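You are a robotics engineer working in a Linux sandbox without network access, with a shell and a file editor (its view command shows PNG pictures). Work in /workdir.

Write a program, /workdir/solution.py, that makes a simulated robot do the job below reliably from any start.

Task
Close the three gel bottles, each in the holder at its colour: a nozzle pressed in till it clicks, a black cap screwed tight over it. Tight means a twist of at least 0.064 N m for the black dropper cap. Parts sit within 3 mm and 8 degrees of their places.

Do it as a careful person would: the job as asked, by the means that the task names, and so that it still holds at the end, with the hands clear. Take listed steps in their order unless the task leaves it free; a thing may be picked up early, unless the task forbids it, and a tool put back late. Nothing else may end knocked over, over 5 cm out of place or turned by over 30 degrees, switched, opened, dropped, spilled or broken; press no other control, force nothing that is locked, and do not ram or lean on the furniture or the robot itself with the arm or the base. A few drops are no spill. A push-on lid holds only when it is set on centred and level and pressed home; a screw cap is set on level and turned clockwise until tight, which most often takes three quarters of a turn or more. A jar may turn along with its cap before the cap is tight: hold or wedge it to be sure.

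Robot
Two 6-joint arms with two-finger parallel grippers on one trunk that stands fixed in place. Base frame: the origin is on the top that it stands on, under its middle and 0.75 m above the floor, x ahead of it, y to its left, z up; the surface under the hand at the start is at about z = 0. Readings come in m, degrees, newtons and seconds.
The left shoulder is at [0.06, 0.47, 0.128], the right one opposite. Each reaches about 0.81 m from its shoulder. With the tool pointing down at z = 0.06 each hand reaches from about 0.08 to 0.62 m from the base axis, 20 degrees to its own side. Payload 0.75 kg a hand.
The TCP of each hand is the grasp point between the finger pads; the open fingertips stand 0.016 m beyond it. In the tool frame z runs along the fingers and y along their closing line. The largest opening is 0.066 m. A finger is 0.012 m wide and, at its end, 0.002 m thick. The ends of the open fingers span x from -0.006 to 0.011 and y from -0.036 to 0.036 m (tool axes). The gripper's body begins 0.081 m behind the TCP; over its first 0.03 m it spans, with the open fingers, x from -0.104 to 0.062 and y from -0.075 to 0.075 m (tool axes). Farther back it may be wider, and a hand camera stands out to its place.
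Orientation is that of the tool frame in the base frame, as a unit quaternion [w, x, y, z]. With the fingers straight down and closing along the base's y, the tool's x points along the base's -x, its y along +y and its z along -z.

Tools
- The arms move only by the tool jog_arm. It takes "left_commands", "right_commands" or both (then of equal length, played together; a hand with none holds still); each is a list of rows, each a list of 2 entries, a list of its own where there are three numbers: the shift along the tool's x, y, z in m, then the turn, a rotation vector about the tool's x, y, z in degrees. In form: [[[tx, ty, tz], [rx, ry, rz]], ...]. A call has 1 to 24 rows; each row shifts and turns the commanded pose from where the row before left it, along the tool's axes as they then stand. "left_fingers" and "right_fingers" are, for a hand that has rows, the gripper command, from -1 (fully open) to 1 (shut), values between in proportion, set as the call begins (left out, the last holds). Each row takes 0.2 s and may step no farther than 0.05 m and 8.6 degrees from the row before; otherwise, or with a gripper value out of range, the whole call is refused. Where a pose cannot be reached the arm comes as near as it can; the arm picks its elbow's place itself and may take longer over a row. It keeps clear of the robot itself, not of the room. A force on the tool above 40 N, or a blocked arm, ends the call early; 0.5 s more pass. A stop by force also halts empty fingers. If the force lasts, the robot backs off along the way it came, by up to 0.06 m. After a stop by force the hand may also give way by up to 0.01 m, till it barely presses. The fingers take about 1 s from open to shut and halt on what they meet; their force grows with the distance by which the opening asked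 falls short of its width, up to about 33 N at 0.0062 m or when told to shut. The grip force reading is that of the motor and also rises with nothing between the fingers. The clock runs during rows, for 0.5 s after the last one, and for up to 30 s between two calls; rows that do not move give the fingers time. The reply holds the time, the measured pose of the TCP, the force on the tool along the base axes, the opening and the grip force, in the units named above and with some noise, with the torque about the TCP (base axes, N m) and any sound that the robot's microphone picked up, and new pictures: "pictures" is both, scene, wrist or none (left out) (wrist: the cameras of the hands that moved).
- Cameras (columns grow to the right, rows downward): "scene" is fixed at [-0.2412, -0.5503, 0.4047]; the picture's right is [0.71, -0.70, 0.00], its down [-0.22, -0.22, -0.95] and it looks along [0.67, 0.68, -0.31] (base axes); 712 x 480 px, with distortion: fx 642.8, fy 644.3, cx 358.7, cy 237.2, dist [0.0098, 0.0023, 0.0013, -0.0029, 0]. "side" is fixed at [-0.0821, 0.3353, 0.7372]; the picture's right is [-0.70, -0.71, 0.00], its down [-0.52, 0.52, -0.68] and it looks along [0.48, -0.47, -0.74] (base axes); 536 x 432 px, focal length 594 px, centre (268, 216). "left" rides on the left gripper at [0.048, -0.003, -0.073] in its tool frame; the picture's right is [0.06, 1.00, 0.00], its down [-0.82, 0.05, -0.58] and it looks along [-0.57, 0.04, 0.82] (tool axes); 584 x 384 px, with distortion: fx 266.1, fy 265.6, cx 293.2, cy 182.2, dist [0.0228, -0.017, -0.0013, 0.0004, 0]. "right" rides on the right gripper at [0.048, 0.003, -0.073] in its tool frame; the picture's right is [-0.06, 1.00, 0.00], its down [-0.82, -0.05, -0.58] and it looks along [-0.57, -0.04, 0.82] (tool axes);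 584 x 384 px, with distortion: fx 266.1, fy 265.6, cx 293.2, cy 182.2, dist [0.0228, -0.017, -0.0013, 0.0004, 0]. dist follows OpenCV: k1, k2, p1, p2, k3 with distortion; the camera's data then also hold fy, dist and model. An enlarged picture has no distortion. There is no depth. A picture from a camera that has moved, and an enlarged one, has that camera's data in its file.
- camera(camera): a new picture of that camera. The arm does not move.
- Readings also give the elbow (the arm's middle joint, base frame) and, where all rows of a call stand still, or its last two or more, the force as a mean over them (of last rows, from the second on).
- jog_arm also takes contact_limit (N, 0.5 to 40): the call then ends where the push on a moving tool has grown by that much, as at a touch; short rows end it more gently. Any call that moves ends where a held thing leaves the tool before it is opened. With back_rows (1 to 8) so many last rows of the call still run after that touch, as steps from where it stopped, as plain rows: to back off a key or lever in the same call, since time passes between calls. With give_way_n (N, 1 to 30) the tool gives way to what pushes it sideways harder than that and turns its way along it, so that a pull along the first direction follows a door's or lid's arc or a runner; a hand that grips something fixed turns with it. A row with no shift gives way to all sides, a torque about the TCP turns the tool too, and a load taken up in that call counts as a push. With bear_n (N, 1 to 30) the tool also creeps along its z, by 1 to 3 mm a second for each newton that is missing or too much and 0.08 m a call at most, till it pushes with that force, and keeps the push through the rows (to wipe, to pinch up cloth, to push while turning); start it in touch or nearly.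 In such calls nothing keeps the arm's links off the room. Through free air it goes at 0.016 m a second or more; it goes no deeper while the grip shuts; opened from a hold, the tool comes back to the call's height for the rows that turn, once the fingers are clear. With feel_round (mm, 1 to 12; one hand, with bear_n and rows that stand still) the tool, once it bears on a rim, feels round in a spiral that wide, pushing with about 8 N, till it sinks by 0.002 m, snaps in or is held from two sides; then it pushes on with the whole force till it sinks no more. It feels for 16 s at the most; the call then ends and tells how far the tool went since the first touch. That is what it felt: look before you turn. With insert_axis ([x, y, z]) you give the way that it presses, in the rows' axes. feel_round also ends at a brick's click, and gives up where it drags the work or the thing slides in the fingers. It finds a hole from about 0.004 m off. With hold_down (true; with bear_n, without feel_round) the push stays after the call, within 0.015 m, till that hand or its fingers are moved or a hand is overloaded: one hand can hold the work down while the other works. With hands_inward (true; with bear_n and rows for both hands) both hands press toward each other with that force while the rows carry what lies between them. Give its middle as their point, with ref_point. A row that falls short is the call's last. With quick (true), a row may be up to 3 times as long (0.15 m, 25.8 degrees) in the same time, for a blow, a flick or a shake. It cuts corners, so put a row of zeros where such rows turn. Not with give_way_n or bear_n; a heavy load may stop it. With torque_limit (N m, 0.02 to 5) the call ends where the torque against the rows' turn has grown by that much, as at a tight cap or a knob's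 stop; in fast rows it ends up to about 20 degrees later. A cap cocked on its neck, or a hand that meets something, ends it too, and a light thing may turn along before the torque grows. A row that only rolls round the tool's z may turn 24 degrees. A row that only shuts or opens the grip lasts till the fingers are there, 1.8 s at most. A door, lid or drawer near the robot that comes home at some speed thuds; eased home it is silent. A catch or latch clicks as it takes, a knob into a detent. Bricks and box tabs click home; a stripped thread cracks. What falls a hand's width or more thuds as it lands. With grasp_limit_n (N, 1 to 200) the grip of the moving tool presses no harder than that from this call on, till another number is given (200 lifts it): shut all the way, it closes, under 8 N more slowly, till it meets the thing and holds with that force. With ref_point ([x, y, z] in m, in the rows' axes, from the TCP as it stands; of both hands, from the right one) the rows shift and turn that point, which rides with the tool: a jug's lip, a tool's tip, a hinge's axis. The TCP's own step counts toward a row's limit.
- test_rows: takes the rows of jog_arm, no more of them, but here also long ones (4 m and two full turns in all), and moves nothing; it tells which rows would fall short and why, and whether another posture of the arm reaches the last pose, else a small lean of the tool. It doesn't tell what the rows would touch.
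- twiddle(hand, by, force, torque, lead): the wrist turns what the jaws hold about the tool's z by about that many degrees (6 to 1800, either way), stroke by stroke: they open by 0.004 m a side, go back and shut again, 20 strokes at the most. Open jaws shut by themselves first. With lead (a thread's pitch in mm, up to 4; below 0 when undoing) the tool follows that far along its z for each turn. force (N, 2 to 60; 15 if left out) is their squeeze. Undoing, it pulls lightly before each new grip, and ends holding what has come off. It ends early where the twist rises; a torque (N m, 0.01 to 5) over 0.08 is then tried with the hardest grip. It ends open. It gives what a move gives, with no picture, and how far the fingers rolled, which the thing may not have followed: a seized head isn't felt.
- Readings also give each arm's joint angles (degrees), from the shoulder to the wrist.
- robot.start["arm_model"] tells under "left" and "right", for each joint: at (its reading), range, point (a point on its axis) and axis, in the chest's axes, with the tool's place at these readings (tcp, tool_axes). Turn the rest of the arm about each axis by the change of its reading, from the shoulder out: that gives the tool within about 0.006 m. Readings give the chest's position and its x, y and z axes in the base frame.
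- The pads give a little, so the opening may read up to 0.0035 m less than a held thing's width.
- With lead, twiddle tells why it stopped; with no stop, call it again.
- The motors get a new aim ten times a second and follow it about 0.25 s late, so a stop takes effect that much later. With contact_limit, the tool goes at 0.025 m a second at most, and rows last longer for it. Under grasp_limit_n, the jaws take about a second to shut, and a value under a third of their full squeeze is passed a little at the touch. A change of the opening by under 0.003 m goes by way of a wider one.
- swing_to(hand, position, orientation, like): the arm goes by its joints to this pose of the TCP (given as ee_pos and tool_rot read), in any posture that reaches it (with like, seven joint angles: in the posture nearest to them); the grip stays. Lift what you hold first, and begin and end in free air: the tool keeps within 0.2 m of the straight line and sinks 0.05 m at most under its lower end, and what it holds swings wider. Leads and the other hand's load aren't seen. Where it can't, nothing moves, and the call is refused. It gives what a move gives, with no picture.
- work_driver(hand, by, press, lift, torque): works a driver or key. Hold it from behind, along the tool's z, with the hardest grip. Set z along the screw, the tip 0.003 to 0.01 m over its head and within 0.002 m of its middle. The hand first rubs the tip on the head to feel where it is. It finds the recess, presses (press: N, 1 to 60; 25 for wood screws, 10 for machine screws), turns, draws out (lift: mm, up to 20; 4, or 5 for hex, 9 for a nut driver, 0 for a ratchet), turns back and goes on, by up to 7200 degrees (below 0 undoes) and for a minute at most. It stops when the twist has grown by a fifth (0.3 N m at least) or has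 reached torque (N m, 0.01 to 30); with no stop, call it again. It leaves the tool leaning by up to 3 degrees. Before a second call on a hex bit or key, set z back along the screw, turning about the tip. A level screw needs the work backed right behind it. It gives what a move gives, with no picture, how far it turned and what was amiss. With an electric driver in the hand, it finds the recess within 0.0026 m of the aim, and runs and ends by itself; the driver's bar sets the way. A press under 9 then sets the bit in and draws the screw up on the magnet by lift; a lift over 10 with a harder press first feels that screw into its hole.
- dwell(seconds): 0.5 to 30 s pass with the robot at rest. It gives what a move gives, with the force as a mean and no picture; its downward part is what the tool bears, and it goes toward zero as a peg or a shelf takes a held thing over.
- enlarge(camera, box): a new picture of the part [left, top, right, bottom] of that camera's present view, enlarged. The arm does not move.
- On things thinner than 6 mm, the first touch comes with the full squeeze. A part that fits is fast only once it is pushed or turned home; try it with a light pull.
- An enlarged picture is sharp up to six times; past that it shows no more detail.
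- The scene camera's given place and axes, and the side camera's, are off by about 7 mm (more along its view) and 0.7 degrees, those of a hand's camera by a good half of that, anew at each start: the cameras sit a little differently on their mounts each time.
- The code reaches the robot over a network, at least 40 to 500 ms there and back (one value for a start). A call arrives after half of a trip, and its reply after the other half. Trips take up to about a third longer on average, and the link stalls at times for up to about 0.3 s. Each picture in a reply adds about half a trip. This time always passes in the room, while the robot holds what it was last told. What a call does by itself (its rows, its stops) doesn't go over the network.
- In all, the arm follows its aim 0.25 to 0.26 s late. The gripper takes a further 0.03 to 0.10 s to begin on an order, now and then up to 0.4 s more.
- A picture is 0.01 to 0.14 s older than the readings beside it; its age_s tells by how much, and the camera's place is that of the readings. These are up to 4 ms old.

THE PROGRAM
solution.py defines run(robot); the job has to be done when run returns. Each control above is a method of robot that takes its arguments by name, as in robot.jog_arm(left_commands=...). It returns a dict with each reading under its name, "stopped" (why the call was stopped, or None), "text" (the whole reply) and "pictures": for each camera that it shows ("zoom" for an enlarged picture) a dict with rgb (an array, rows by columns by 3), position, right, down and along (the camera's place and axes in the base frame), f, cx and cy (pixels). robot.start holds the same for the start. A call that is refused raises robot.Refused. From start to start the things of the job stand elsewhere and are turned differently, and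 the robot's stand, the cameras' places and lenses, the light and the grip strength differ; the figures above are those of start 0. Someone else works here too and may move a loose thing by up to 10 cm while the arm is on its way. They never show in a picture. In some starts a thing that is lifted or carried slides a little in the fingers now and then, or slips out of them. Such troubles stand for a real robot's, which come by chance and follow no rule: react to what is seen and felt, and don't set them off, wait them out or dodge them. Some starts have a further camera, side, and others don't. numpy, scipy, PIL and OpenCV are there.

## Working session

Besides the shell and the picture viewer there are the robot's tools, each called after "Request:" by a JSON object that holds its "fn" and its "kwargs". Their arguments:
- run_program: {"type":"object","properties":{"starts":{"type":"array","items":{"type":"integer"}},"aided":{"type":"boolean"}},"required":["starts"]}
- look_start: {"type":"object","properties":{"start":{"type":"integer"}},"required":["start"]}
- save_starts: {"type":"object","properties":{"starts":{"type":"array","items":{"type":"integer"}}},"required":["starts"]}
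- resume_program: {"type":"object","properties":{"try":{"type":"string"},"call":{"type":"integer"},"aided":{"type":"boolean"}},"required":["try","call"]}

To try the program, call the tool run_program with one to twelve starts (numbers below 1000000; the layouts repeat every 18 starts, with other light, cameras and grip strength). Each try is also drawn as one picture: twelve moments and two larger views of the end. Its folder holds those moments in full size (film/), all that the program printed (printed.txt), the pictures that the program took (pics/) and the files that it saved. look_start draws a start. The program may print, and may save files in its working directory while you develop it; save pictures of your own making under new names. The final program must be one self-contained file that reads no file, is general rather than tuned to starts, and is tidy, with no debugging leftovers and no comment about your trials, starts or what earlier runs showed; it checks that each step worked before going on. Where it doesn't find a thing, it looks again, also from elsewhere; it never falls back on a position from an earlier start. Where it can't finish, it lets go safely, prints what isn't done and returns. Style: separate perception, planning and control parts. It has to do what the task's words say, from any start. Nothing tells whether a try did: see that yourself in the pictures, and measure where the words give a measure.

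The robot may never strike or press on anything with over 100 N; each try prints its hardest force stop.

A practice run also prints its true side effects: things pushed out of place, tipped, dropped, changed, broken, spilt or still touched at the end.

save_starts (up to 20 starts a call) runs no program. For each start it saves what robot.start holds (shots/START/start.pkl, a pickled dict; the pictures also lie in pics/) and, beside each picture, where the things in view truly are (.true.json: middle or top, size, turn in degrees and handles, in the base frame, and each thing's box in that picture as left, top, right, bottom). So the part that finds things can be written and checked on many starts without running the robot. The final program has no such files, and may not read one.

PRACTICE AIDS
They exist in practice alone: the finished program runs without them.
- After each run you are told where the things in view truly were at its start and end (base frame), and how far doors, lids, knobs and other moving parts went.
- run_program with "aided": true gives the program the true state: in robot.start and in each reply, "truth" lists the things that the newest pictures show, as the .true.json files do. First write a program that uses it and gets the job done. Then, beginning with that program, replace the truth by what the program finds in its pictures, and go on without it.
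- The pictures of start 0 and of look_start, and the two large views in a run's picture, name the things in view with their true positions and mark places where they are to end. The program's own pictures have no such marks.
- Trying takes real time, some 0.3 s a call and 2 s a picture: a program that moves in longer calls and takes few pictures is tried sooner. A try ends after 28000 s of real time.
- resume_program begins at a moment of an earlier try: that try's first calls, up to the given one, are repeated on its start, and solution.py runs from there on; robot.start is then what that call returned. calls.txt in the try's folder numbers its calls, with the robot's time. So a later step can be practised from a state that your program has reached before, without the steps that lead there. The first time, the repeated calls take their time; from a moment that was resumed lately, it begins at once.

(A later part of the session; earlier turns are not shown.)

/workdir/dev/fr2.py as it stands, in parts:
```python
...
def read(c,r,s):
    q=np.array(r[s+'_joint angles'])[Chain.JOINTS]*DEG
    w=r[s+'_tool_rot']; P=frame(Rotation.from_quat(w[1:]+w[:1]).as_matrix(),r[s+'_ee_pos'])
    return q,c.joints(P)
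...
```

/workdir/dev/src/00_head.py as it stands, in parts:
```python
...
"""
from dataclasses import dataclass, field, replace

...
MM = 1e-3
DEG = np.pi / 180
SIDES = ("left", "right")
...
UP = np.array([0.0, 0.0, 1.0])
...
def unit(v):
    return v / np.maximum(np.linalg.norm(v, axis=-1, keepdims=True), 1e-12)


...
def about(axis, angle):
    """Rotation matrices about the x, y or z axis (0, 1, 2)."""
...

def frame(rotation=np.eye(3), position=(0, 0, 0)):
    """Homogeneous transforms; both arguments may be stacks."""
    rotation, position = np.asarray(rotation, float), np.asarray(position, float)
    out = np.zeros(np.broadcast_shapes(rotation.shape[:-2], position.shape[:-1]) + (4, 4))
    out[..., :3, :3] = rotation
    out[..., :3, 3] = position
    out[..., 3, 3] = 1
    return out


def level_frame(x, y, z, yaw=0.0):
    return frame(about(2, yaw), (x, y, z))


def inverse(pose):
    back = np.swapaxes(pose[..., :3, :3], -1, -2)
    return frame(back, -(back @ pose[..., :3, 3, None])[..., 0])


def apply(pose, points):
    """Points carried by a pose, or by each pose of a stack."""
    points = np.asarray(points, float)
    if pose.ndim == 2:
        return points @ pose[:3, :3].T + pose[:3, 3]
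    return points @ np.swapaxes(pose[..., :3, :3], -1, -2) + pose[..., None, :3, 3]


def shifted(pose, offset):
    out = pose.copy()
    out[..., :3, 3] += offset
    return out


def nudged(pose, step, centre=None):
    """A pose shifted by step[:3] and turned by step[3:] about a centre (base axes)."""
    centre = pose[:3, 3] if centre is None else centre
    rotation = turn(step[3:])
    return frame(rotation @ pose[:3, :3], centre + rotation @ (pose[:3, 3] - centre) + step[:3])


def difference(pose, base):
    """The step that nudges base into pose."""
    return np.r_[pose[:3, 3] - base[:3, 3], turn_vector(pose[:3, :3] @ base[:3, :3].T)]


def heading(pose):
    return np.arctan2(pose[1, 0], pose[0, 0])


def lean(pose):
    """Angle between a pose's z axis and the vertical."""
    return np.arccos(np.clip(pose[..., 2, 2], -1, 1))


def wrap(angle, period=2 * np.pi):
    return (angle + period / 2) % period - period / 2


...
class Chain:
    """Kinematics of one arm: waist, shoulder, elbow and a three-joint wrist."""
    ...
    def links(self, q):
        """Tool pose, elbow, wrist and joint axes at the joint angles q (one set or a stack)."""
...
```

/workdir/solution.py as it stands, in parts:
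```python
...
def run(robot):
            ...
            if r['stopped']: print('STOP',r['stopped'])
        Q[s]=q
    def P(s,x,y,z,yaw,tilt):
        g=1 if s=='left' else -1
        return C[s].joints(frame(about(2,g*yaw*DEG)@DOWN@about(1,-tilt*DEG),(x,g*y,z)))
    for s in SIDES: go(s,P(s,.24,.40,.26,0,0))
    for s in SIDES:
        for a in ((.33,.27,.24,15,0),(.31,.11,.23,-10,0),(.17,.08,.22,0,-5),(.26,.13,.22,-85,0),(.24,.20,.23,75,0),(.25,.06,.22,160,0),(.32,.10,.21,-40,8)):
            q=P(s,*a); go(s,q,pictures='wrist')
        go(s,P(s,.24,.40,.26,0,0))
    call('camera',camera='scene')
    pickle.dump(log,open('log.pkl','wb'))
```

View /workdir/dev/m.png

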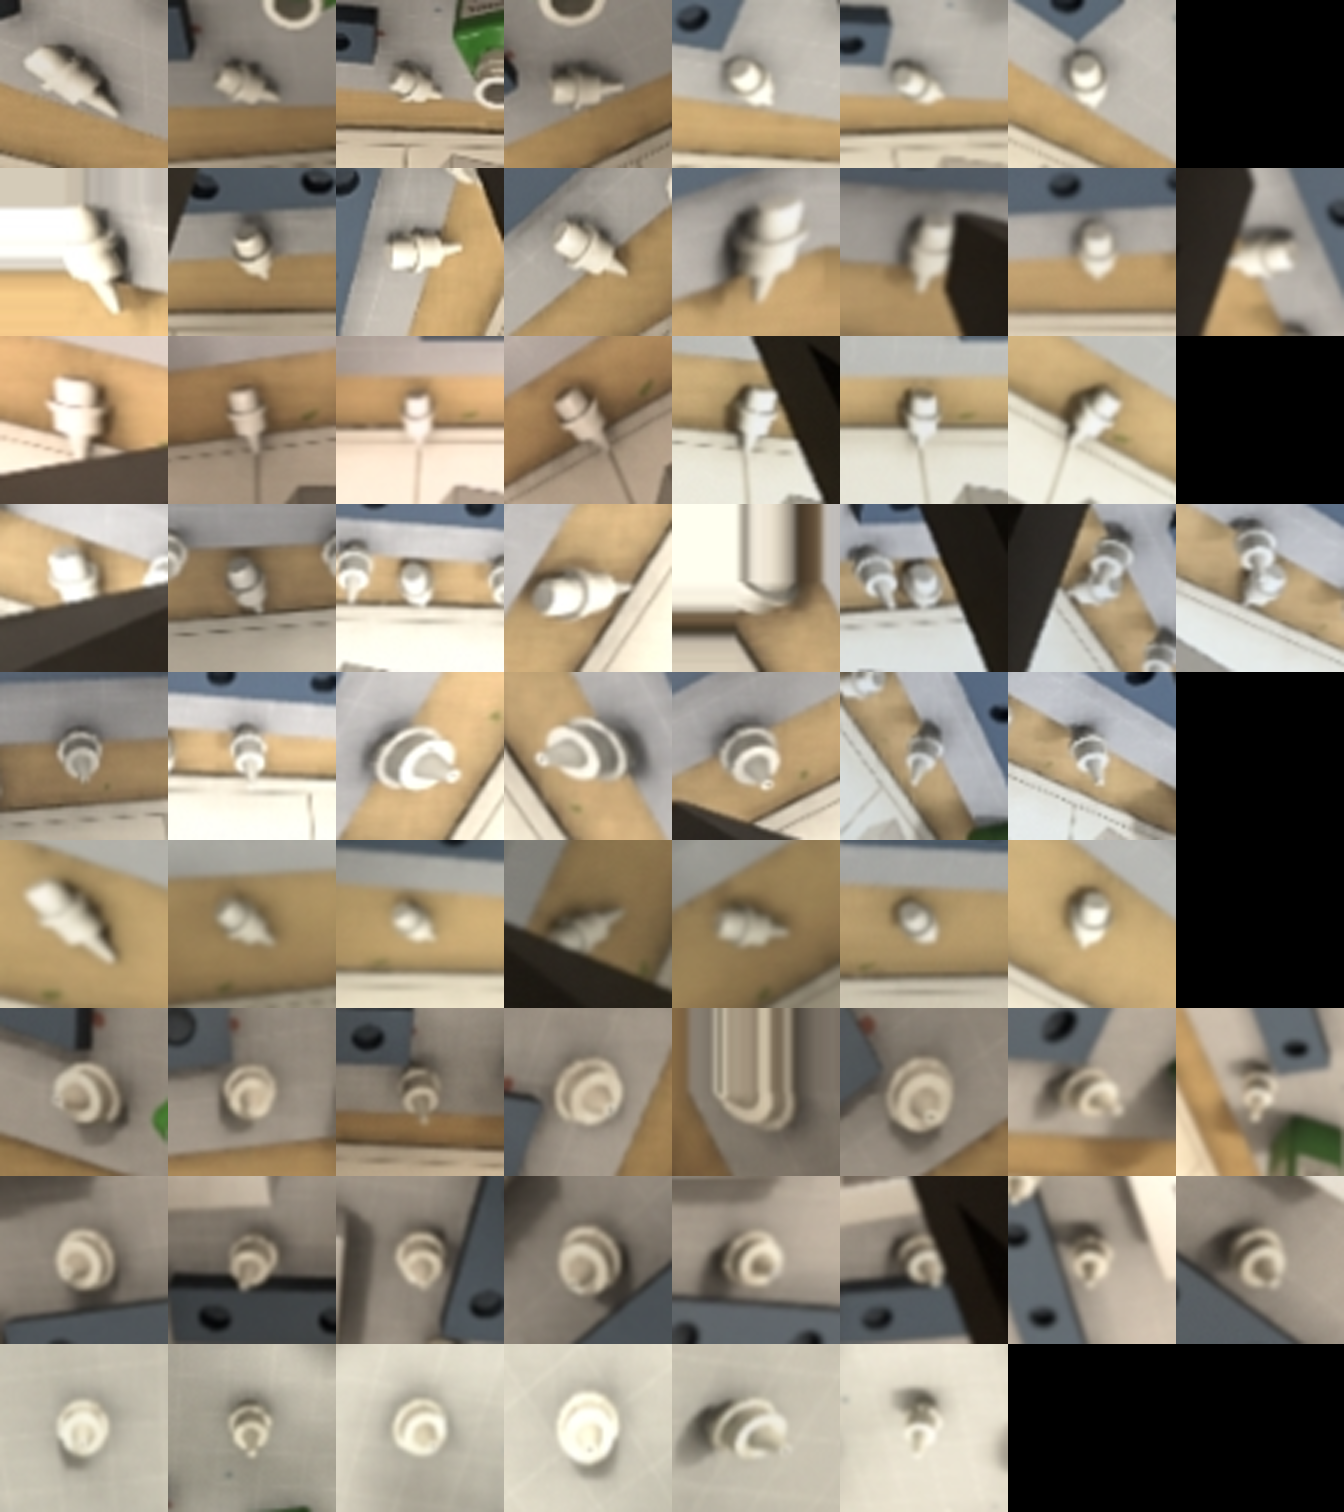

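```bash
cd /workdir && cat > dev/src/10_things.py <<'E'


# ======================================================================================
# The things of the job
# ======================================================================================

BOARD_SIZE, BOARD_TOP = (0.5, 0.26), 0.009
RACK_SIZE, RACK_TOP, RACK_AHEAD = (0.132, 0.027), 0.021, 0.080
RACK_HOLES, RACK_FLOOR = (-0.048, 0.0, 0.048), 0.012
HOLDER_SIZE, HOLDER_TOP = (0.192, 0.064), 0.035
POCKET_ALONG = {"green": -0.062, "red": 0.0, "blue": 0.062}
POCKET_ACROSS, POCKET_WIDTH, POCKET_FLOOR = 0.0037, 0.0363, 0.013
DOT_ACROSS, DOT_RADIUS = -0.0234, 0.0065
LEAFLET_SIZE, LEAFLET_FOOT, LEAFLET_SLOPE = (0.42, 0.297), 0.007, 60 * DEG

# How a surface looks: brightness of a wall, extra brightness when it faces up, strength of its colour.
WHITE, BLACK, PAINT, LABEL, BORE = (0.6, 0.4, 0), (0.05, 0, 0), (0.55, 0, 1), (0.55, 0, 0), (0.3, 0, 0)
BACKGROUND = (0.58, 0, 0)

# Weights of red, green and blue that bring out a step in brightness or in a colour.
BRIGHT = np.array([0.2, 0.3, 0.5])
TINT = {"red": np.array([0.5, -0.5, 0]), "green": np.array([-0.5, 0.5, 0]),
        "blue": np.array([-0.5, 0, 0.5]), None: np.zeros(3)}


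def ring(z, half_x, half_y=None, corner=None, centre=(0, 0)):
    """Corners of a level circle or rounded rectangle, anticlockwise."""
    half_y = half_x if half_y is None else half_y
    corner = half_x if corner is None else corner
    angle = (np.arange(32) + 0.5) * np.pi / 16
    way = np.c_[np.cos(angle), np.sin(angle)]
    flat = np.sign(way) * (half_x - corner, half_y - corner) + way * corner * 1.003 + centre
    return np.c_[flat, np.full(32, z)]


def rectangle(z, size, centre=(0, 0)):
    return np.c_[np.array([(-1, -1), (1, -1), (1, 1), (-1, 1)]) * size / 2 + centre, np.full(4, z)]


def along(corners, spacing):
    """Evenly spaced points on a line through corners, with their tangents and the stretch they lie on."""
    steps = np.diff(corners, axis=0)
    ends = np.r_[0, np.cumsum(np.linalg.norm(steps, axis=1))]
    count = max(1, round(ends[-1] / spacing))
    at = (np.arange(count) + 0.5) * ends[-1] / count
    stretch = np.searchsorted(ends, at) - 1
    tangents = unit(steps[stretch])
    return corners[stretch] + tangents * (at - ends[stretch])[:, None], tangents, stretch


@dataclass
class Edges:
    """Points on a model's edges, with the colour step from the right of each edge to its left."""
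    points: np.ndarray
    tangents: np.ndarray
    steps: np.ndarray

    def __getitem__(self, chosen):
        return Edges(self.points[chosen], self.tangents[chosen], self.steps[chosen])

    def __add__(self, other):
        return Edges(np.vstack([self.points, other.points]), np.vstack([self.tangents, other.tangents]),
                     np.vstack([self.steps, other.steps]))


def outline(corners, spacing, step, closed=True):
    points, tangents, _ = along(np.vstack([corners, corners[:1]]) if closed else corners, spacing)
    return Edges(points, tangents, np.tile(step, (len(points), 1)))


class Solid:
    """A union of convex pieces, each spanned by two rings, that can predict its edges in a picture."""

    def __init__(self, spacing, pieces):
        self.looks = np.array([look for _, _, look in pieces] + [BACKGROUND])
        self.corners = np.array([np.vstack(piece[:2]) for piece in pieces])
        normals, offsets, samples = [], [], []
        for index, (low, high, _) in enumerate(pieces):
            walls = unit(np.cross(np.roll(low, -1, 0) - low, high - low))
            normals.append(np.vstack([walls, -UP, UP]))
            offsets.append(np.r_[(walls * low).sum(1), -low[0, 2], high[0, 2]])
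            first = index * (len(low) + 2)
            for lid, corners in enumerate((low, high), len(low)):
                points, tangents, wall = along(np.vstack([corners, corners[:1]]), spacing)
                samples += [(*sample, first + k, first + lid, True) for *sample, k in zip(points, tangents, wall)]
            for k in range(len(low)):
                points, tangents, _ = along(np.array([low[k], high[k]]), spacing)
                samples += [(*sample, first + k, first + (k - 1) % len(low), False)
                            for sample in zip(points, tangents)]
        self.normals, self.offsets = np.array(normals, np.float32), np.array(offsets, np.float32)
        self.points, self.tangents, self.face_a, self.face_b, self.sharp = map(np.array, zip(*samples))

    def cast(self, eye, targets, up):
        """For rays from the eye to targets: the share of the way to the first hit, and how the hit looks."""
        rates = self.normals @ (targets - eye).T.astype(np.float32)
        room = (self.offsets - self.normals @ eye - 0.03 * MM).astype(np.float32)
        with np.errstate(divide="ignore", invalid="ignore"):
            shares = room[..., None] / rates
        entries = np.where(rates < 0, shares, -np.inf)
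        entry = entries.max(1)
        entry[entry > np.where(rates > 0, shares, np.inf).min(1)] = np.inf
        piece, ray = entry.argmin(0), np.arange(len(targets))
        facing = np.maximum(self.normals[piece, entries[piece, :, ray].argmax(1)] @ up, 0)
        look = self.looks[np.where(np.isfinite(entry[piece, ray]), piece, -1)]
        return entry[piece, ray], np.c_[look[:, 0] + look[:, 1] * facing, look[:, 2]]

    def edges(self, eye, up, colour):
        """The edges that show from a place; eye and up are given in the solid's frame."""
        front = (self.normals @ eye > self.offsets).ravel()
        a, b = front[self.face_a], front[self.face_b]
        chosen = np.flatnonzero(np.where(self.sharp, a | b, a != b))
        chosen = chosen[self.cast(eye, self.points[chosen], up)[0] > 0.997]
        points, tangents = self.points[chosen], self.tangents[chosen]
        across = np.cross(unit(eye - points), tangents)
        looks = self.cast(eye, np.vstack([points + side * 0.3 * MM * unit(across) for side in (1, -1)]), up)[1]
        step = looks[:len(points)] - looks[len(points):]
        shows = (np.abs(step) @ (1, 0.5) > 0.15) & (np.linalg.norm(across, axis=1) > 0.3)
        step = step[shows] / np.maximum(np.abs(step[shows]) @ (1, 0.5), 0.4)[:, None]
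        return Edges(points[shows], tangents[shows], step[:, :1] * BRIGHT + step[:, 1:] * TINT[colour])


def turned(look, *sections):
    """Pieces of a round body from sections (low z, low radius, high z, high radius) in millimetres."""
    return [(ring(z0 * MM, r0 * MM), ring(z1 * MM, r1 * MM), look) for z0, r0, z1, r1 in sections]


def block(look, z0, z1, half_x, half_y, corner):
    return [(*(ring(z * MM, half_x * MM, half_y * MM, corner * MM) for z in (z0, z1)), look)]


@dataclass(eq=False)
class Kind:
    """A sort of part. Its frame has the origin under its foot and z along its axis."""
    name: str
    solid: Solid
    length: float
    radius: float
    detail: float       # size of the smallest feature that tells where it is
    square: bool = False


BOTTLE = Kind("bottle", Solid(3 * MM, block(PAINT, 0, 56, 17, 17, 3) + turned(PAINT, (56, 16, 62, 10.5))
                              + turned(WHITE, (62, 9.5, 76, 9.5)) + turned(BORE, (70, 6.5, 76.1, 6.5))),
              length=0.076, radius=0.017, detail=2 * MM, square=True)
NOZZLE = Kind("nozzle", Solid(1.5 * MM, turned(WHITE, (0, 5, 2.5, 6.2), (2.5, 6.2, 9, 6.2), (9, 8.75, 11.5, 8.75),
                                               (11.5, 7, 20, 7), (20, 3.8, 32, 1.6))),
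              length=0.032, radius=0.00875, detail=1 * MM)
CAP = Kind("cap", Solid(2.2 * MM, turned(BLACK, (0, 12.9, 24, 12.9), (24, 12.9, 26.5, 12), (26.5, 12, 28, 10),
                                         (28, 8.3, 41.5, 7.3), (41.5, 7.3, 43, 6))),
           length=0.043, radius=0.0129, detail=1.8 * MM)


@dataclass(eq=False)
class Part:
    kind: Kind
    colour: str
    pose: np.ndarray
    score: float = 0.0

    @property
    def middle(self):
        return apply(self.pose, UP * self.kind.length / 2)

    @property
    def upright(self):
        return lean(self.pose) < 8 * DEG

    def __str__(self):
        return f"{self.colour} {self.kind.name}" if self.colour else self.kind.name


@dataclass
class Scene:
    """What is known of the room. The fixtures' frames lie on the table, z up."""
    holder: np.ndarray
    board: np.ndarray = None
    leaflet: np.ndarray = None
    parts: list = field(default_factory=list)

    def pocket(self, colour):
        return self.holder @ level_frame(POCKET_ALONG[colour], POCKET_ACROSS, POCKET_FLOOR)

    def floor(self, point):
        """Height of what an upright part would stand on at a point."""
        x, y, _ = apply(inverse(self.board), point)
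        if np.hypot(np.abs(x - np.array(RACK_HOLES)).min(), y - RACK_AHEAD) < 5 * MM:
            return RACK_FLOOR
        if abs(x) < RACK_SIZE[0] / 2 and abs(y - RACK_AHEAD) < RACK_SIZE[1] / 2:
            return RACK_TOP
        return BOARD_TOP if abs(x) < BOARD_SIZE[0] / 2 and abs(y) < BOARD_SIZE[1] / 2 else 0.0


LEAFLET_FACE = frame(about(0, LEAFLET_SLOPE), (0, 0, LEAFLET_FOOT))
LEAFLET_CORNERS = apply(LEAFLET_FACE, rectangle(0, LEAFLET_SIZE, (0, LEAFLET_SIZE[1] / 2)))

FIXTURE_EDGES = {
    "holder": sum((outline(rectangle(HOLDER_TOP, (POCKET_WIDTH,) * 2, (x, POCKET_ACROSS)), 4 * MM, -BRIGHT)
                   + outline(ring(HOLDER_TOP, DOT_RADIUS, centre=(x, DOT_ACROSS)), 2.5 * MM, TINT[colour] - BRIGHT / 2)
                   for colour, x in POCKET_ALONG.items()),
                  outline(rectangle(HOLDER_TOP, HOLDER_SIZE), 4 * MM, BRIGHT)),
    "board": sum((outline(ring(RACK_TOP, 6.8 * MM, centre=(x, RACK_AHEAD)), 4 * MM, -BRIGHT) for x in RACK_HOLES),
                 outline(rectangle(BOARD_TOP, BOARD_SIZE), 8 * MM, TINT["blue"] + BRIGHT / 4)),
    "leaflet": outline(LEAFLET_CORNERS[[3, 0, 1, 2]], 12 * MM, BRIGHT, closed=False),
}

# One finger in the tool frame, y counted outward from the fingertip: the corners that outline it in
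# the hand's camera, and rectangles (z, x from, x to, y from, y to) that enclose it.
FINGER_OUTLINE = np.array([(-19.5, 4.7, -36), (-1.7, 0, 15.6), (8.2, 0, 15.6), (8.2, 2, 15.6), (13.4, 12.8, -10)]) * MM
FINGER_SECTIONS = np.array([(15.6, -2, 8.2, 0, 2), (-10, -11, 13.4, 2.3, 13), (-45, -23, 24, 5.5, 27),
                            (-70, -23, 24, 7, 27)]) * MM
WIDE_OPEN = 0.066


def finger(points, opening, side):
    return (points + (0, opening / 2, 0)) * (1, side, 1)
E
cat > dev/src/20_perception.py <<'E'


# ======================================================================================
# Perception
# ======================================================================================

def tool_reading(reply, side):
    w, x, y, z = reply[f"{side}_tool_rot"]
    return frame(Rotation.from_quat([x, y, z, w]).as_matrix(), reply[f"{side}_ee_pos"])


def rigid(pose):
    return frame(Rotation.from_matrix(pose[:3, :3]).as_matrix(), pose[:3, 3])


class View:
    """A hand camera's picture. Its pose starts as the stated one and is corrected by an ArmModel."""

    def __init__(self, reply, side):
        picture = reply["pictures"][side]
        self.side, self.opening = side, reply[f"{side}_opening"]
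        self.image = cv2.GaussianBlur(np.asarray(picture["rgb"], np.float32), (0, 0), 0.7)
        self.focal = np.array([picture["f"], picture.get("fy", picture["f"])])
        self.centre = np.array([picture["cx"], picture["cy"]]) - 0.5
        self.distortion = picture.get("dist", np.zeros(5))
        self.stated = rigid(frame(np.array([picture[axis] for axis in ("right", "down", "along")]).T,
                                  picture["position"]))
        self.stated_mount = inverse(tool_reading(reply, side)) @ self.stated
        self.pose, self.tool, self.joints = self.stated, None, None
        self.clear = np.ones(self.image.shape[:2], np.uint8)

    @property
    def eye(self):
        return self.pose[:3, 3]

    def moved(self, pose):
        """The same picture, taken to be seen from another pose."""
        other = copy.copy(self)
        other.pose = pose
        return other

    def distort(self, flat):
        k1, k2, p1, p2 = self.distortion[:4]
        x, y = flat[..., 0], flat[..., 1]
        r2 = np.minimum(x * x + y * y, 2.2)
        gain = 1 + r2 * (k1 + k2 * r2)
        return np.stack([x * (gain + 2 * p1 * y) + p2 * (r2 + 2 * x * x),
                         y * (gain + 2 * p2 * x) + p1 * (r2 + 2 * y * y)], -1)

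    def project(self, points):
        local = (points - self.eye) @ self.pose[:3, :3]
        return self.distort(local[..., :2] / np.maximum(local[..., 2:], 1e-3)) * self.focal + self.centre

    def on_plane(self, pixels, z):
        flat = seen = (np.asarray(pixels, float) - self.centre) / self.focal
        for _ in range(3):
            flat = flat + seen - self.distort(flat)
        rays = np.concatenate([flat, np.ones_like(flat[..., :1])], -1) @ self.pose[:3, :3].T
        return self.eye + rays * (z - self.eye[2]) / np.minimum(rays[..., 2:], -0.05)

    def scale(self, point):
        """Pixels per metre at a point."""
        return self.focal[0] / max((point - self.eye) @ self.pose[:3, 2], 0.02)

    def slopes(self, points, normals):
        """How far points move along picture normals for each metre that they move in the room."""
        local = (points - self.eye) @ self.pose[:3, :3]
        depth, across = np.maximum(local[:, 2:], 1e-3), normals * self.focal
        return (np.c_[across, -(across * local[:, :2] / depth).sum(1)] / depth) @ self.pose[:3, :3].T

    def sample(self, layer, pixels):
        """Values of a layer at a table of pixels; zero outside the picture."""
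        return cv2.remap(layer, pixels.astype(np.float32), None, cv2.INTER_LINEAR)

    def sees(self, pixels):
        column, row = np.moveaxis(np.rint(np.clip(pixels, -1, 1e4)).astype(int), -1, 0)
        rows, columns = self.clear.shape
        inside = (column > 0) & (column < columns - 1) & (row > 0) & (row < rows - 1)
        return inside & (self.clear[row * inside, column * inside] > 0)

    def cover(self, layer, points, margin=0):
        """Clear the part of a layer that the convex hull of some points hides."""
        hull = cv2.convexHull(np.int32(np.clip(self.project(points), -2e4, 2e4)))
        cv2.fillConvexPoly(layer, hull, 0)
        if margin:
            cv2.polylines(layer, [hull], True, 0, 2 * margin)

    def without(self, hulls, margin=2):
        """The same picture, with what these convex hulls hide left out."""
        other = copy.copy(self)
        other.clear = self.clear.copy()
        for points in hulls:
            self.cover(other.clear, points, margin)
        return other

    def edge_pixels(self, pose, edges):
        """Where edges lie in the picture, and the normals that point to their right."""
        points = apply(pose, edges.points)
        pixels = self.project(points)
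        way = unit(self.project(points + 1e-4 * edges.tangents @ pose[:3, :3].T) - pixels)
        return pixels, np.c_[-way[:, 1], way[:, 0]]


@dataclass
class Matches:
    """Model points, and for each the line in a picture that it should lie on."""
    points: np.ndarray
    pixels: np.ndarray
    normals: np.ndarray
    weights: np.ndarray
    reach: float

    def errors(self, view, pose):
        return ((view.project(apply(pose, self.points)) - self.pixels) * self.normals).sum(1)

    def equations(self, view, pose, centre):
        """Normal equations for a step (see nudged) of the model about a centre."""
        points, errors = apply(pose, self.points), self.errors(view, pose)
        slopes = view.slopes(points, self.normals)
        rows = np.c_[slopes, np.cross(points - centre, slopes)]
        weighted = rows.T * (self.weights / (1 + (4 * errors / self.reach) ** 2) ** 1.5 / 0.6 ** 2)
        return weighted @ rows, weighted @ errors


def match(view, pose, edges, reach):
    """Look across each edge, up to reach pixels either way, for the colour step that it should show."""
    pixels, normals = view.edge_pixels(pose, edges)
    offsets = np.arange(-reach - 1, reach + 1.01, 0.5)
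    seen = view.sees(pixels)
    pixels, normals, edges = pixels[seen], normals[seen], edges[seen]
    if not seen.any():
        return Matches(edges.points, pixels, normals, np.zeros(0), reach)
    lines = pixels[:, None] + offsets[:, None] * normals[:, None]
    colours = view.sample(view.image, lines)
    profile = np.einsum("nsc,nc->ns", colours, edges.steps / (colours.mean(1) + 10))
    drop = profile[:, :-2] - profile[:, 2:]
    before, here, after, offsets = drop[:, :-2], drop[:, 1:-1], drop[:, 2:], offsets[2:-2]
    peaks = (here >= before) & (here > after) & (here > 0.01) & view.sees(lines[:, 2:-2])
    merit = peaks * np.sqrt(np.abs(here)) * np.exp(-1.4 * (offsets / reach) ** 2)
    best = np.arange(len(pixels)), merit.argmax(1)
    bend = np.minimum(before - 2 * here + after, -1e-9)[best]
    offset = peaks[best] * (offsets[best[1]] + 0.25 * (before - after)[best] / bend)
    weights = peaks[best] * np.minimum(1, here[best] / 0.05)
    return Matches(edges.points, pixels + offset[:, None] * normals, normals, weights, reach)


def support(view, pose, edges, width, shifts=np.zeros((1, 3))):
    """How well a picture bears out edges, for each shift of the model: (sum of agreement, sum of weight)."""
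    if not len(edges.points):
        return np.zeros((2, len(shifts)))
    pixels, normals = view.edge_pixels(pose, edges)
    middle = apply(pose, edges.points.mean(0))
    pixels = pixels + (view.project(middle + shifts) - view.project(middle))[:, None]
    across = normals * max(1.0, width * view.scale(middle))
    left, right = view.sample(view.image, pixels - across), view.sample(view.image, pixels + across)
    contrast = ((left - right) / (left + right + 20) * unit(edges.steps)).sum(-1)
    weights = view.sees(pixels) * np.linalg.norm(edges.steps, axis=1)
    return np.array([(np.tanh(contrast / 0.07) * weights).sum(1), weights.sum(1)])


def spread(shift, tilt, rise=None, spin=None):
    """Weights that hold a fitted pose near its first guess, from the deviations that are expected."""
    deviations = [shift, shift, shift if rise is None else rise, tilt, tilt, tilt if spin is None else spin]
    return np.diag(np.array(deviations) ** -2.0)


def fit(pose, centre, edges_in, views, firmness, reaches):
    """Move a model till its edges lie on those in the pictures. Reaches are in metres, from wide to fine."""
    first, pivot = pose @ frame(position=centre), frame(position=centre)
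    for reach in reaches:
        found = [match(view, pose, edges_in(view, pose), max(2.0, reach * view.scale(apply(pose, centre))))
                 for view in views]
        for _ in range(3):
            normal, pull = firmness.copy(), firmness @ difference(pose @ pivot, first)
            for view, matches in zip(views, found):
                more_normal, more_pull = matches.equations(view, pose, apply(pose, centre))
                normal, pull = normal + more_normal, pull + more_pull
            pose = nudged(pose, -np.linalg.solve(normal, pull), apply(pose, centre))
    return pose


# --------------------------------------------------------------------------------------
# Where the hands truly are
# --------------------------------------------------------------------------------------

FINGER_CORNERS = np.array([(x, y, z) for z, *span in FINGER_SECTIONS for x in span[:2] for y in span[2:]])


def finger_edges(opening):
    return sum((outline(finger(FINGER_OUTLINE, opening, side)[k:k + 2], 2 * MM, -side * BRIGHT * -1, closed=False)
                for side in (1, -1) for k in (0, 1, 3)), Edges(*np.zeros((3, 0, 3))))


class ArmModel:
    """Tells where a hand and its camera truly are from the motors' readings.

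    The errors are an offset for each joint and the sag of shoulder, elbow and wrist under their load.
    """

    ERROR_SPREAD = np.array([0.7, 0.7, 0.7, 2, 2, 4, 0.5, 0.5, 0.3]) * DEG
    MOUNT_SPREAD = np.array([4 * MM] * 3 + [0.4 * DEG] * 3)

    def __init__(self, start, side):
        self.chain = Chain(start, side)
        self.errors, self.mount_error = np.zeros(9), np.zeros(6)
        self.stated_mount = View(start, side).stated_mount

    @property
    def mount(self):
        return nudged(self.stated_mount, self.mount_error)

    def misreading(self, q, errors):
        tool, elbow, wrist, axes = self.chain.links(q)
        load = 0.4 * tool[..., :3, 3] + 0.6 * wrist
        levers = [(np.cross(UP, load - pivot) * axes[..., joint, :]).sum(-1) / usual
                  for joint, pivot, usual in ((1, self.chain.shoulder, 0.3), (2, elbow, 0.25), (4, wrist, 0.08))]
        sag = errors[..., 6:] * (np.stack(levers, -1) - (1, 1, 0))
        return errors[..., :6] + sag @ np.eye(6)[[1, 2, 4]]

    def true_joints(self, q):
        return q + self.misreading(q, self.errors)

    def pose(self, q):
        return self.chain.pose(self.true_joints(q))

    def joints(self, pose):
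        """The readings at which the tool truly has a pose; NaN where it is out of reach."""
        true = self.chain.joints(pose)
        return true - self.misreading(true - self.errors[:6], self.errors)

    def camera_slopes(self, q):
        """How the camera's pose changes with the errors and the mount's error."""
        errors = self.errors + 1e-5 * np.eye(9)
        tool = self.pose(q)
        cameras = list(self.chain.pose(q + self.misreading(q, errors)) @ self.mount)
        cameras += [tool @ nudged(self.mount, 1e-5 * step) for step in np.eye(6)]
        return np.array([difference(camera, tool @ self.mount) for camera in cameras]).T / 1e-5

    def place(self, view):
        """Give a view its true pose and leave the fingers out of it."""
        view.joints = self.chain.joints(view.stated @ inverse(self.stated_mount))
        view.tool = self.pose(view.joints)
        view.pose = view.tool @ self.mount
        view.clear[:] = 1
        for side in (1, -1):
            view.cover(view.clear, apply(view.tool, finger(FINGER_CORNERS, view.opening, side)), 3)
        return view

    def find_mount(self, views):
        """Fit the camera's place on the hand to the open fingers, which stay put while the room passes by."""
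        self.stated_mount = rigid(np.mean([view.stated_mount for view in views], 0))
        still = views[0].moved(self.stated_mount)
        still.image = np.median([view.image for view in views], 0).astype(np.float32)
        still.clear = np.ones_like(still.clear)
        edges, eye = finger_edges(WIDE_OPEN), self.stated_mount[:3, 3]
        shifts = lattice(15 * MM, 15 * MM, 2.5 * MM)
        scores = [support(still.moved(shifted(still.pose, shift)), np.eye(4), edges, 2 * MM)[0, 0] for shift in shifts]
        hand = frame(position=-shifts[np.argmax(scores)])
        hand = fit(hand, eye, lambda *_: edges, [still], spread(5 * MM, 0.4 * DEG), np.array([3, 2, 1, 0.5]) * MM)
        self.mount_error = difference(inverse(hand) @ self.stated_mount, self.stated_mount)
        return match(still.moved(self.mount), np.eye(4), edges, 2)


def lattice(across, up, spacing):
    """Shifts on a grid that spans so far either way."""
    flat, rise = (np.arange(-int(span / spacing + 1e-6), span / spacing + 1e-6) * spacing for span in (across, up))
    return np.stack(np.meshgrid(flat, flat, rise), -1).reshape(-1, 3)


class Calibration:
    """Adjusts both arm models and the fixtures' places together, so that all the pictures agree."""

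    WOBBLE = np.array([0.3 * MM] * 3 + [0.05 * DEG] * 3)
    FLAT = [0, 1, 5]

    def __init__(self, models, views):
        self.models, self.views, self.places = models, views, {}
        self.wobble = np.zeros((len(views), 6))
        self.fingers = {side: model.find_mount([view for view in views if view.side == side])
                        for side, model in models.items()}
        for view in views:
            models[view.side].place(view)

    def step(self, sightings):
        """One Gauss-Newton step. sightings holds, for each view, a dict of Matches by fixture."""
        names, arms = list(self.places), list(self.models.values())
        first_place = 15 * len(arms)
        first_view = first_place + 3 * len(names)
        values = np.concatenate([np.r_[arm.errors, arm.mount_error] for arm in arms]
                                + [np.zeros(3 * len(names)), self.wobble.ravel()])
        firmness = np.concatenate([ArmModel.ERROR_SPREAD, ArmModel.MOUNT_SPREAD] * len(arms)
                                  + [np.ones(3 * len(names))] + [self.WOBBLE] * len(self.views)) ** -2.0
        normal, pull = np.diag(firmness), firmness * values

        def add(equations, slopes):
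            normal[:] += slopes.T @ equations[0] @ slopes
            pull[:] += slopes.T @ equations[1]

        for index, (view, sighting) in enumerate(zip(self.views, sightings)):
            model, camera = self.models[view.side], np.zeros((6, len(values)))
            camera[:, 15 * arms.index(model):][:, :15] = model.camera_slopes(view.joints)
            camera[:, first_view + 6 * index:][:, :6] = np.eye(6)
            for name, matches in sighting.items():
                slopes, column = -camera, first_place + 3 * names.index(name)
                slopes[self.FLAT, column + np.arange(3)] = 1
                slopes[:3, column + 2] = np.cross(UP, view.eye - self.places[name][:3, 3])
                add(matches.equations(view, self.places[name], view.eye), slopes)
        for index, (side, model) in enumerate(self.models.items()):
            view = next(view for view in self.views if view.side == side).moved(model.mount)
            add(self.fingers[side].equations(view, np.eye(4), view.eye), -np.eye(6, len(values), 15 * index + 9))

        values = values - np.linalg.solve(normal, pull)
        for model, own in zip(arms, values[:first_place].reshape(-1, 15)):
            model.errors, model.mount_error = own[:9], own[9:]
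        for name, own in zip(names, values[first_place:first_view].reshape(-1, 3)):
            self.places[name] = nudged(self.places[name], own @ np.eye(6)[self.FLAT])
        self.wobble = values[first_view:].reshape(-1, 6)
        for view, wobble in zip(self.views, self.wobble):
            model = self.models[view.side]
            view.pose = nudged(model.pose(view.joints) @ model.mount, wobble)

    def sight(self, reaches):
        return [{name: match(view, self.places[name], FIXTURE_EDGES[name], reach) for name, reach in reaches.items()}
                for view in self.views]

    def solve(self):
        """The scene's fixtures, or None if the pictures cannot be made to agree."""
        pairs = holder_dots(self.views)
        if {pair.view.side for pair in pairs} != set(self.models):
            return None
        self.places["holder"] = pairs[0].holder
        for reach in (200, 60, 20, 8):
            self.step([{"holder": dot_matches([pair for pair in pairs if pair.view is view], reach)}
                       for view in self.views])
        for reach in (8, 6, 4, 3):
            self.step(self.sight({"holder": reach}))
        self.places["board"] = find_board(self.views)
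        for reach in (12, 10, 8, 6, 4, 3, 2.5, 2, 2):
            self.step(self.sight({"holder": min(reach, 4), "board": reach}))
        if self.agreement() < 0.6:
            return None
        return Scene(self.places["holder"], self.places["board"], find_leaflet(self.views, self.places["board"]))

    def agreement(self):
        """The least share of a fixture's edges that lie where they should, among the views that show much of it."""
        shares = [np.mean((np.abs(matches.errors(view, self.places[name])) < 1) & (matches.weights > 0))
                  for view, sighting in zip(self.views, self.sight({"holder": 2, "board": 2}))
                  for name, matches in sighting.items() if len(matches.points) > 60]
        return np.percentile(shares, 15) if shares else 0.0


# --------------------------------------------------------------------------------------
# Fixtures
# --------------------------------------------------------------------------------------

def painted(image):
    """Masks of the red, green and blue pixels."""
    hue, strength, value = cv2.split(cv2.cvtColor(image, cv2.COLOR_RGB2HSV))
    return {"red": ((hue < 16) | (hue > 335)) & (strength > 0.27) & (value > 55),
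            "green": (hue > 75) & (hue < 160) & (strength > 0.22) & (value > 35),
            "blue": (hue > 198) & (hue < 240) & (strength > 0.27) & (value > 45)}


@dataclass
class DotPair:
    view: View
    holder: np.ndarray
    points: np.ndarray
    pixels: np.ndarray


def holder_dots(views):
    """Pairs of coloured dots, spaced as on the holder, that agree on where it stands."""
    pairs = []
    for view in views:
        dots = []
        for colour, mask in painted(view.image).items():
            _, _, stats, centres = cv2.connectedComponentsWithStats(mask * view.clear)
            for (_, _, width, height, count), pixel in zip(stats[1:], centres[1:]):
                if count > max(12, 0.55 * width * height):
                    spot, right, below = view.on_plane(pixel + np.array([(0, 0), (1, 0), (0, 1)]), HOLDER_TOP)
                    area = count * np.linalg.norm(np.cross(right - spot, below - spot))
                    if 0.45 < area / (np.pi * DOT_RADIUS ** 2) < 1.7:
                        dots.append((np.array([POCKET_ALONG[colour], DOT_ACROSS, HOLDER_TOP]), pixel, spot))
        for pair in itertools.combinations(dots, 2):
            points, pixels, spots = map(np.array, zip(*pair))
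            span = points[1, 0] - points[0, 0]
            if span and abs(np.linalg.norm(spots[1] - spots[0]) / abs(span) - 1) < 0.13:
                way = (spots[1] - spots[0]) / span
                rotation = about(2, np.arctan2(way[1], way[0]))
                pairs.append(DotPair(view, frame(rotation, spots.mean(0) - rotation @ points.mean(0)), points, pixels))

    def agree(a, b):
        step = difference(a.holder, b.holder)
        return np.linalg.norm(step[:3]) < 0.05 and abs(step[5]) < 15 * DEG

    return max(([pair] + [other for other in pairs if other is not pair and agree(pair, other)] for pair in pairs),
               key=len, default=[])


def dot_matches(pairs, reach):
    points = np.reshape([pair.points for pair in pairs], (-1, 3)).repeat(2, 0)
    pixels = np.reshape([pair.pixels for pair in pairs], (-1, 2)).repeat(2, 0)
    return Matches(points, pixels, np.tile(np.eye(2), (2 * len(pairs), 1)), np.ones(len(points)), reach)


CELL = 4 * MM
GROUND = np.stack(np.meshgrid(np.arange(-0.04, 0.68, CELL), np.arange(-0.52, 0.52, CELL), [0.0], indexing="ij"),
                  -1)[:, :, 0]


def vote(views, layers, points, doubt=0.5):
    """The mean of each view's layer at a table of points, over the views that see them."""
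    total, count = 0.0, doubt
    for view, layer in zip(views, layers):
        pixels = view.project(points)
        seen = view.sees(pixels).reshape(points.shape[:2] + (1,) * (layer.ndim - 2))
        total, count = total + view.sample(layer, pixels) * seen, count + seen
    return np.float32(total / count)


def greyness(view):
    """From 1 on the board and on paper to -1 on the wooden table."""
    red, _, blue = cv2.split(view.image)
    return np.clip((0.2 - (red - blue) / (red + blue + 10)) * 12, -1, 1)


def best_border(layer, yaws, inner, outer):
    """The level frame in which a map is highest in one rectangle and lowest in a wider one around it."""
    best = (-np.inf, None)
    for yaw in yaws:
        kernel = np.zeros((161, 161), np.float32)
        for corners, value in ((outer, -1), (inner, 1)):
            cells = apply(level_frame(0, 0, 0, yaw), corners)[:, 1::-1] / CELL + 80
            cv2.fillConvexPoly(kernel, np.int32(cells * 16), value, shift=4)
        scores = cv2.filter2D(layer, -1, kernel, borderType=cv2.BORDER_CONSTANT) / np.abs(kernel).sum()
        cell = np.unravel_index(scores.argmax(), scores.shape)
        best = max(best, (scores[cell], level_frame(*GROUND[cell], yaw)), key=lambda found: found[0])
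    return best


def find_board(views):
    grey = vote(views, map(greyness, views), GROUND + UP * BOARD_TOP)
    return best_border(grey, np.arange(-130, -49, 2) * DEG, rectangle(0, BOARD_SIZE),
                       rectangle(0, np.add(BOARD_SIZE, 0.03)))[1]


def fixture_score(name, pose, views):
    agreement, weight = sum(support(view, pose, FIXTURE_EDGES[name], 0.5 * MM) for view in views)[:, 0]
    return agreement / (weight + 3)


def fit_fixture(name, pose, views, reaches):
    pose = fit(pose, np.zeros(3), lambda *_: FIXTURE_EDGES[name], views, spread(0.02, 1e-4, 1e-5, 0.1), reaches)
    return level_frame(*pose[:2, 3], 0, heading(pose))


def find_leaflet(views, board):
    """The leaflet stands behind the board; its lower edge shows as a grey strip on the table."""
    paper = vote(views, map(greyness, views), GROUND + UP * LEAFLET_FOOT)
    paper[apply(inverse(board), GROUND)[..., 1] < BOARD_SIZE[1] / 2] = -1
    width = LEAFLET_SIZE[0]
    _, pose = best_border(paper, np.arange(-110, -69, 1.5) * DEG, rectangle(0, (width, 0.03), (0, 0.015)),
                          rectangle(0, (width + 0.06, 0.05), (0, 0.005)))
    pose = fit_fixture("leaflet", pose, views, np.array([14, 10, 7, 5, 3]) * MM)
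    return pose if fixture_score("leaflet", pose, views) > 0.25 else None
E
sed -i 's/^from dataclasses import dataclass, field, replace/import copy\nimport itertools\nfrom dataclasses import dataclass, field, replace/' dev/src/00_head.py
cat > dev/build.py <<'E'
import glob,sys
def source(): return ''.join(open(f).read() for f in sorted(glob.glob('/workdir/dev/src/*.py')))
if __name__=='__main__':
    open('/workdir/dev/sol.py','w').write(source())
    if len(sys.argv)>1:
        open('/workdir/solution.py','w').write(source()+(open(sys.argv[1]).read() if sys.argv[1]!='final' else ''))
E
cat > dev/t_cal.py <<'E'
import sys,pickle,glob,time; sys.path.insert(0,'/workdir/dev')
from sol import *
np.set_printoptions(precision=2,suppress=True,linewidth=170)
def load(f):
    L=pickle.load(open(f,'rb')); truth={}
    for n,k,r in L:
        for t in r.get('truth',[]): truth.setdefault((t['name'],tuple(np.round(t['centre'],2))),t)
    views=[View(r,s) for n,k,r in L[1:] for s in SIDES if s in r.get('pictures',{}) and 'clock' in r]
    return {s:ArmModel(L[0][2],s) for s in SIDES},views,list(truth.values())
if __name__=='__main__':
    out={}
    F=sorted(glob.glob('runs/00[67]_*/log.pkl'))
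    for f in F[:int(sys.argv[1])]:
        models,views,truth=load(f); t0=time.process_time(); c=Calibration(models,views); t1=time.process_time(); sc=c.solve()
        T={k:[t for t in truth if k in t['name']][0] for k in ('holder','board','leaflet')}
        if sc is None: print(f,'FAILED',c.agreement()); continue
        G=level_frame(*T['holder']['centre'][:2],0,T['holder']['yaw']*DEG)@inverse(sc.holder)
        er=lambda P,t:np.r_[(P[:2,3]-t['centre'][:2])*1000,wrap(heading(P)-t['yaw']*DEG)/DEG].round(1)
        print(f[9:17],er(sc.holder,T['holder']),er(G@sc.board,T['board']),er(G@sc.leaflet@level_frame(0,.0965,0),T['leaflet']) if sc.leaflet is not None else None,'ls',round(fixture_score('leaflet',sc.leaflet,views),2) if sc.leaflet is not None else 0,'agr',c.agreement().round(2),'wob',(c.wobble[:,:3].std()*1000).round(2),(c.wobble[:,3:].std()/DEG).round(3),models['left'].mount_error[:3]*1000,[round(float(m.weights.mean()),2) for m in c.fingers.values()],round(t1-t0,1),round(time.process_time()-t1,1))
        out[f]=(models,[v.pose for v in views],sc)
    pickle.dump(out,open('dev/t_cal.pkl','wb'))
E
python3 dev/build.py && OMP_NUM_THREADS=1 timeout 550 python3 dev/t_cal.py 3
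```

```text
start108 [3.4 0.9 0.3] [-0.3 -1.2 -0. ] [-0.7 -2.1 -0.4] ls 0.98 agr 0.93 wob 0.14 0.02 [ 0.92  7.09 -2.55] [1.0, 1.0] 4.8 4.6
start109 [0.3 1.2 0.9] [-0.  -0.8 -0. ] [-0.2 -1.4 -0.5] ls 0.99 agr 0.86 wob 0.14 0.014 [-4.84  0.3   9.02] [1.0, 1.0] 4.9 4.7
start110 [-7.7  0.1 -0.3] [ 0.5 -0.4 -0.1] [0.8 1.3 0.8] ls 0.97 agr 0.9 wob 0.16 0.021 [-2.14 -0.85  6.22] [1.0, 1.0] 5.7 4.1
```

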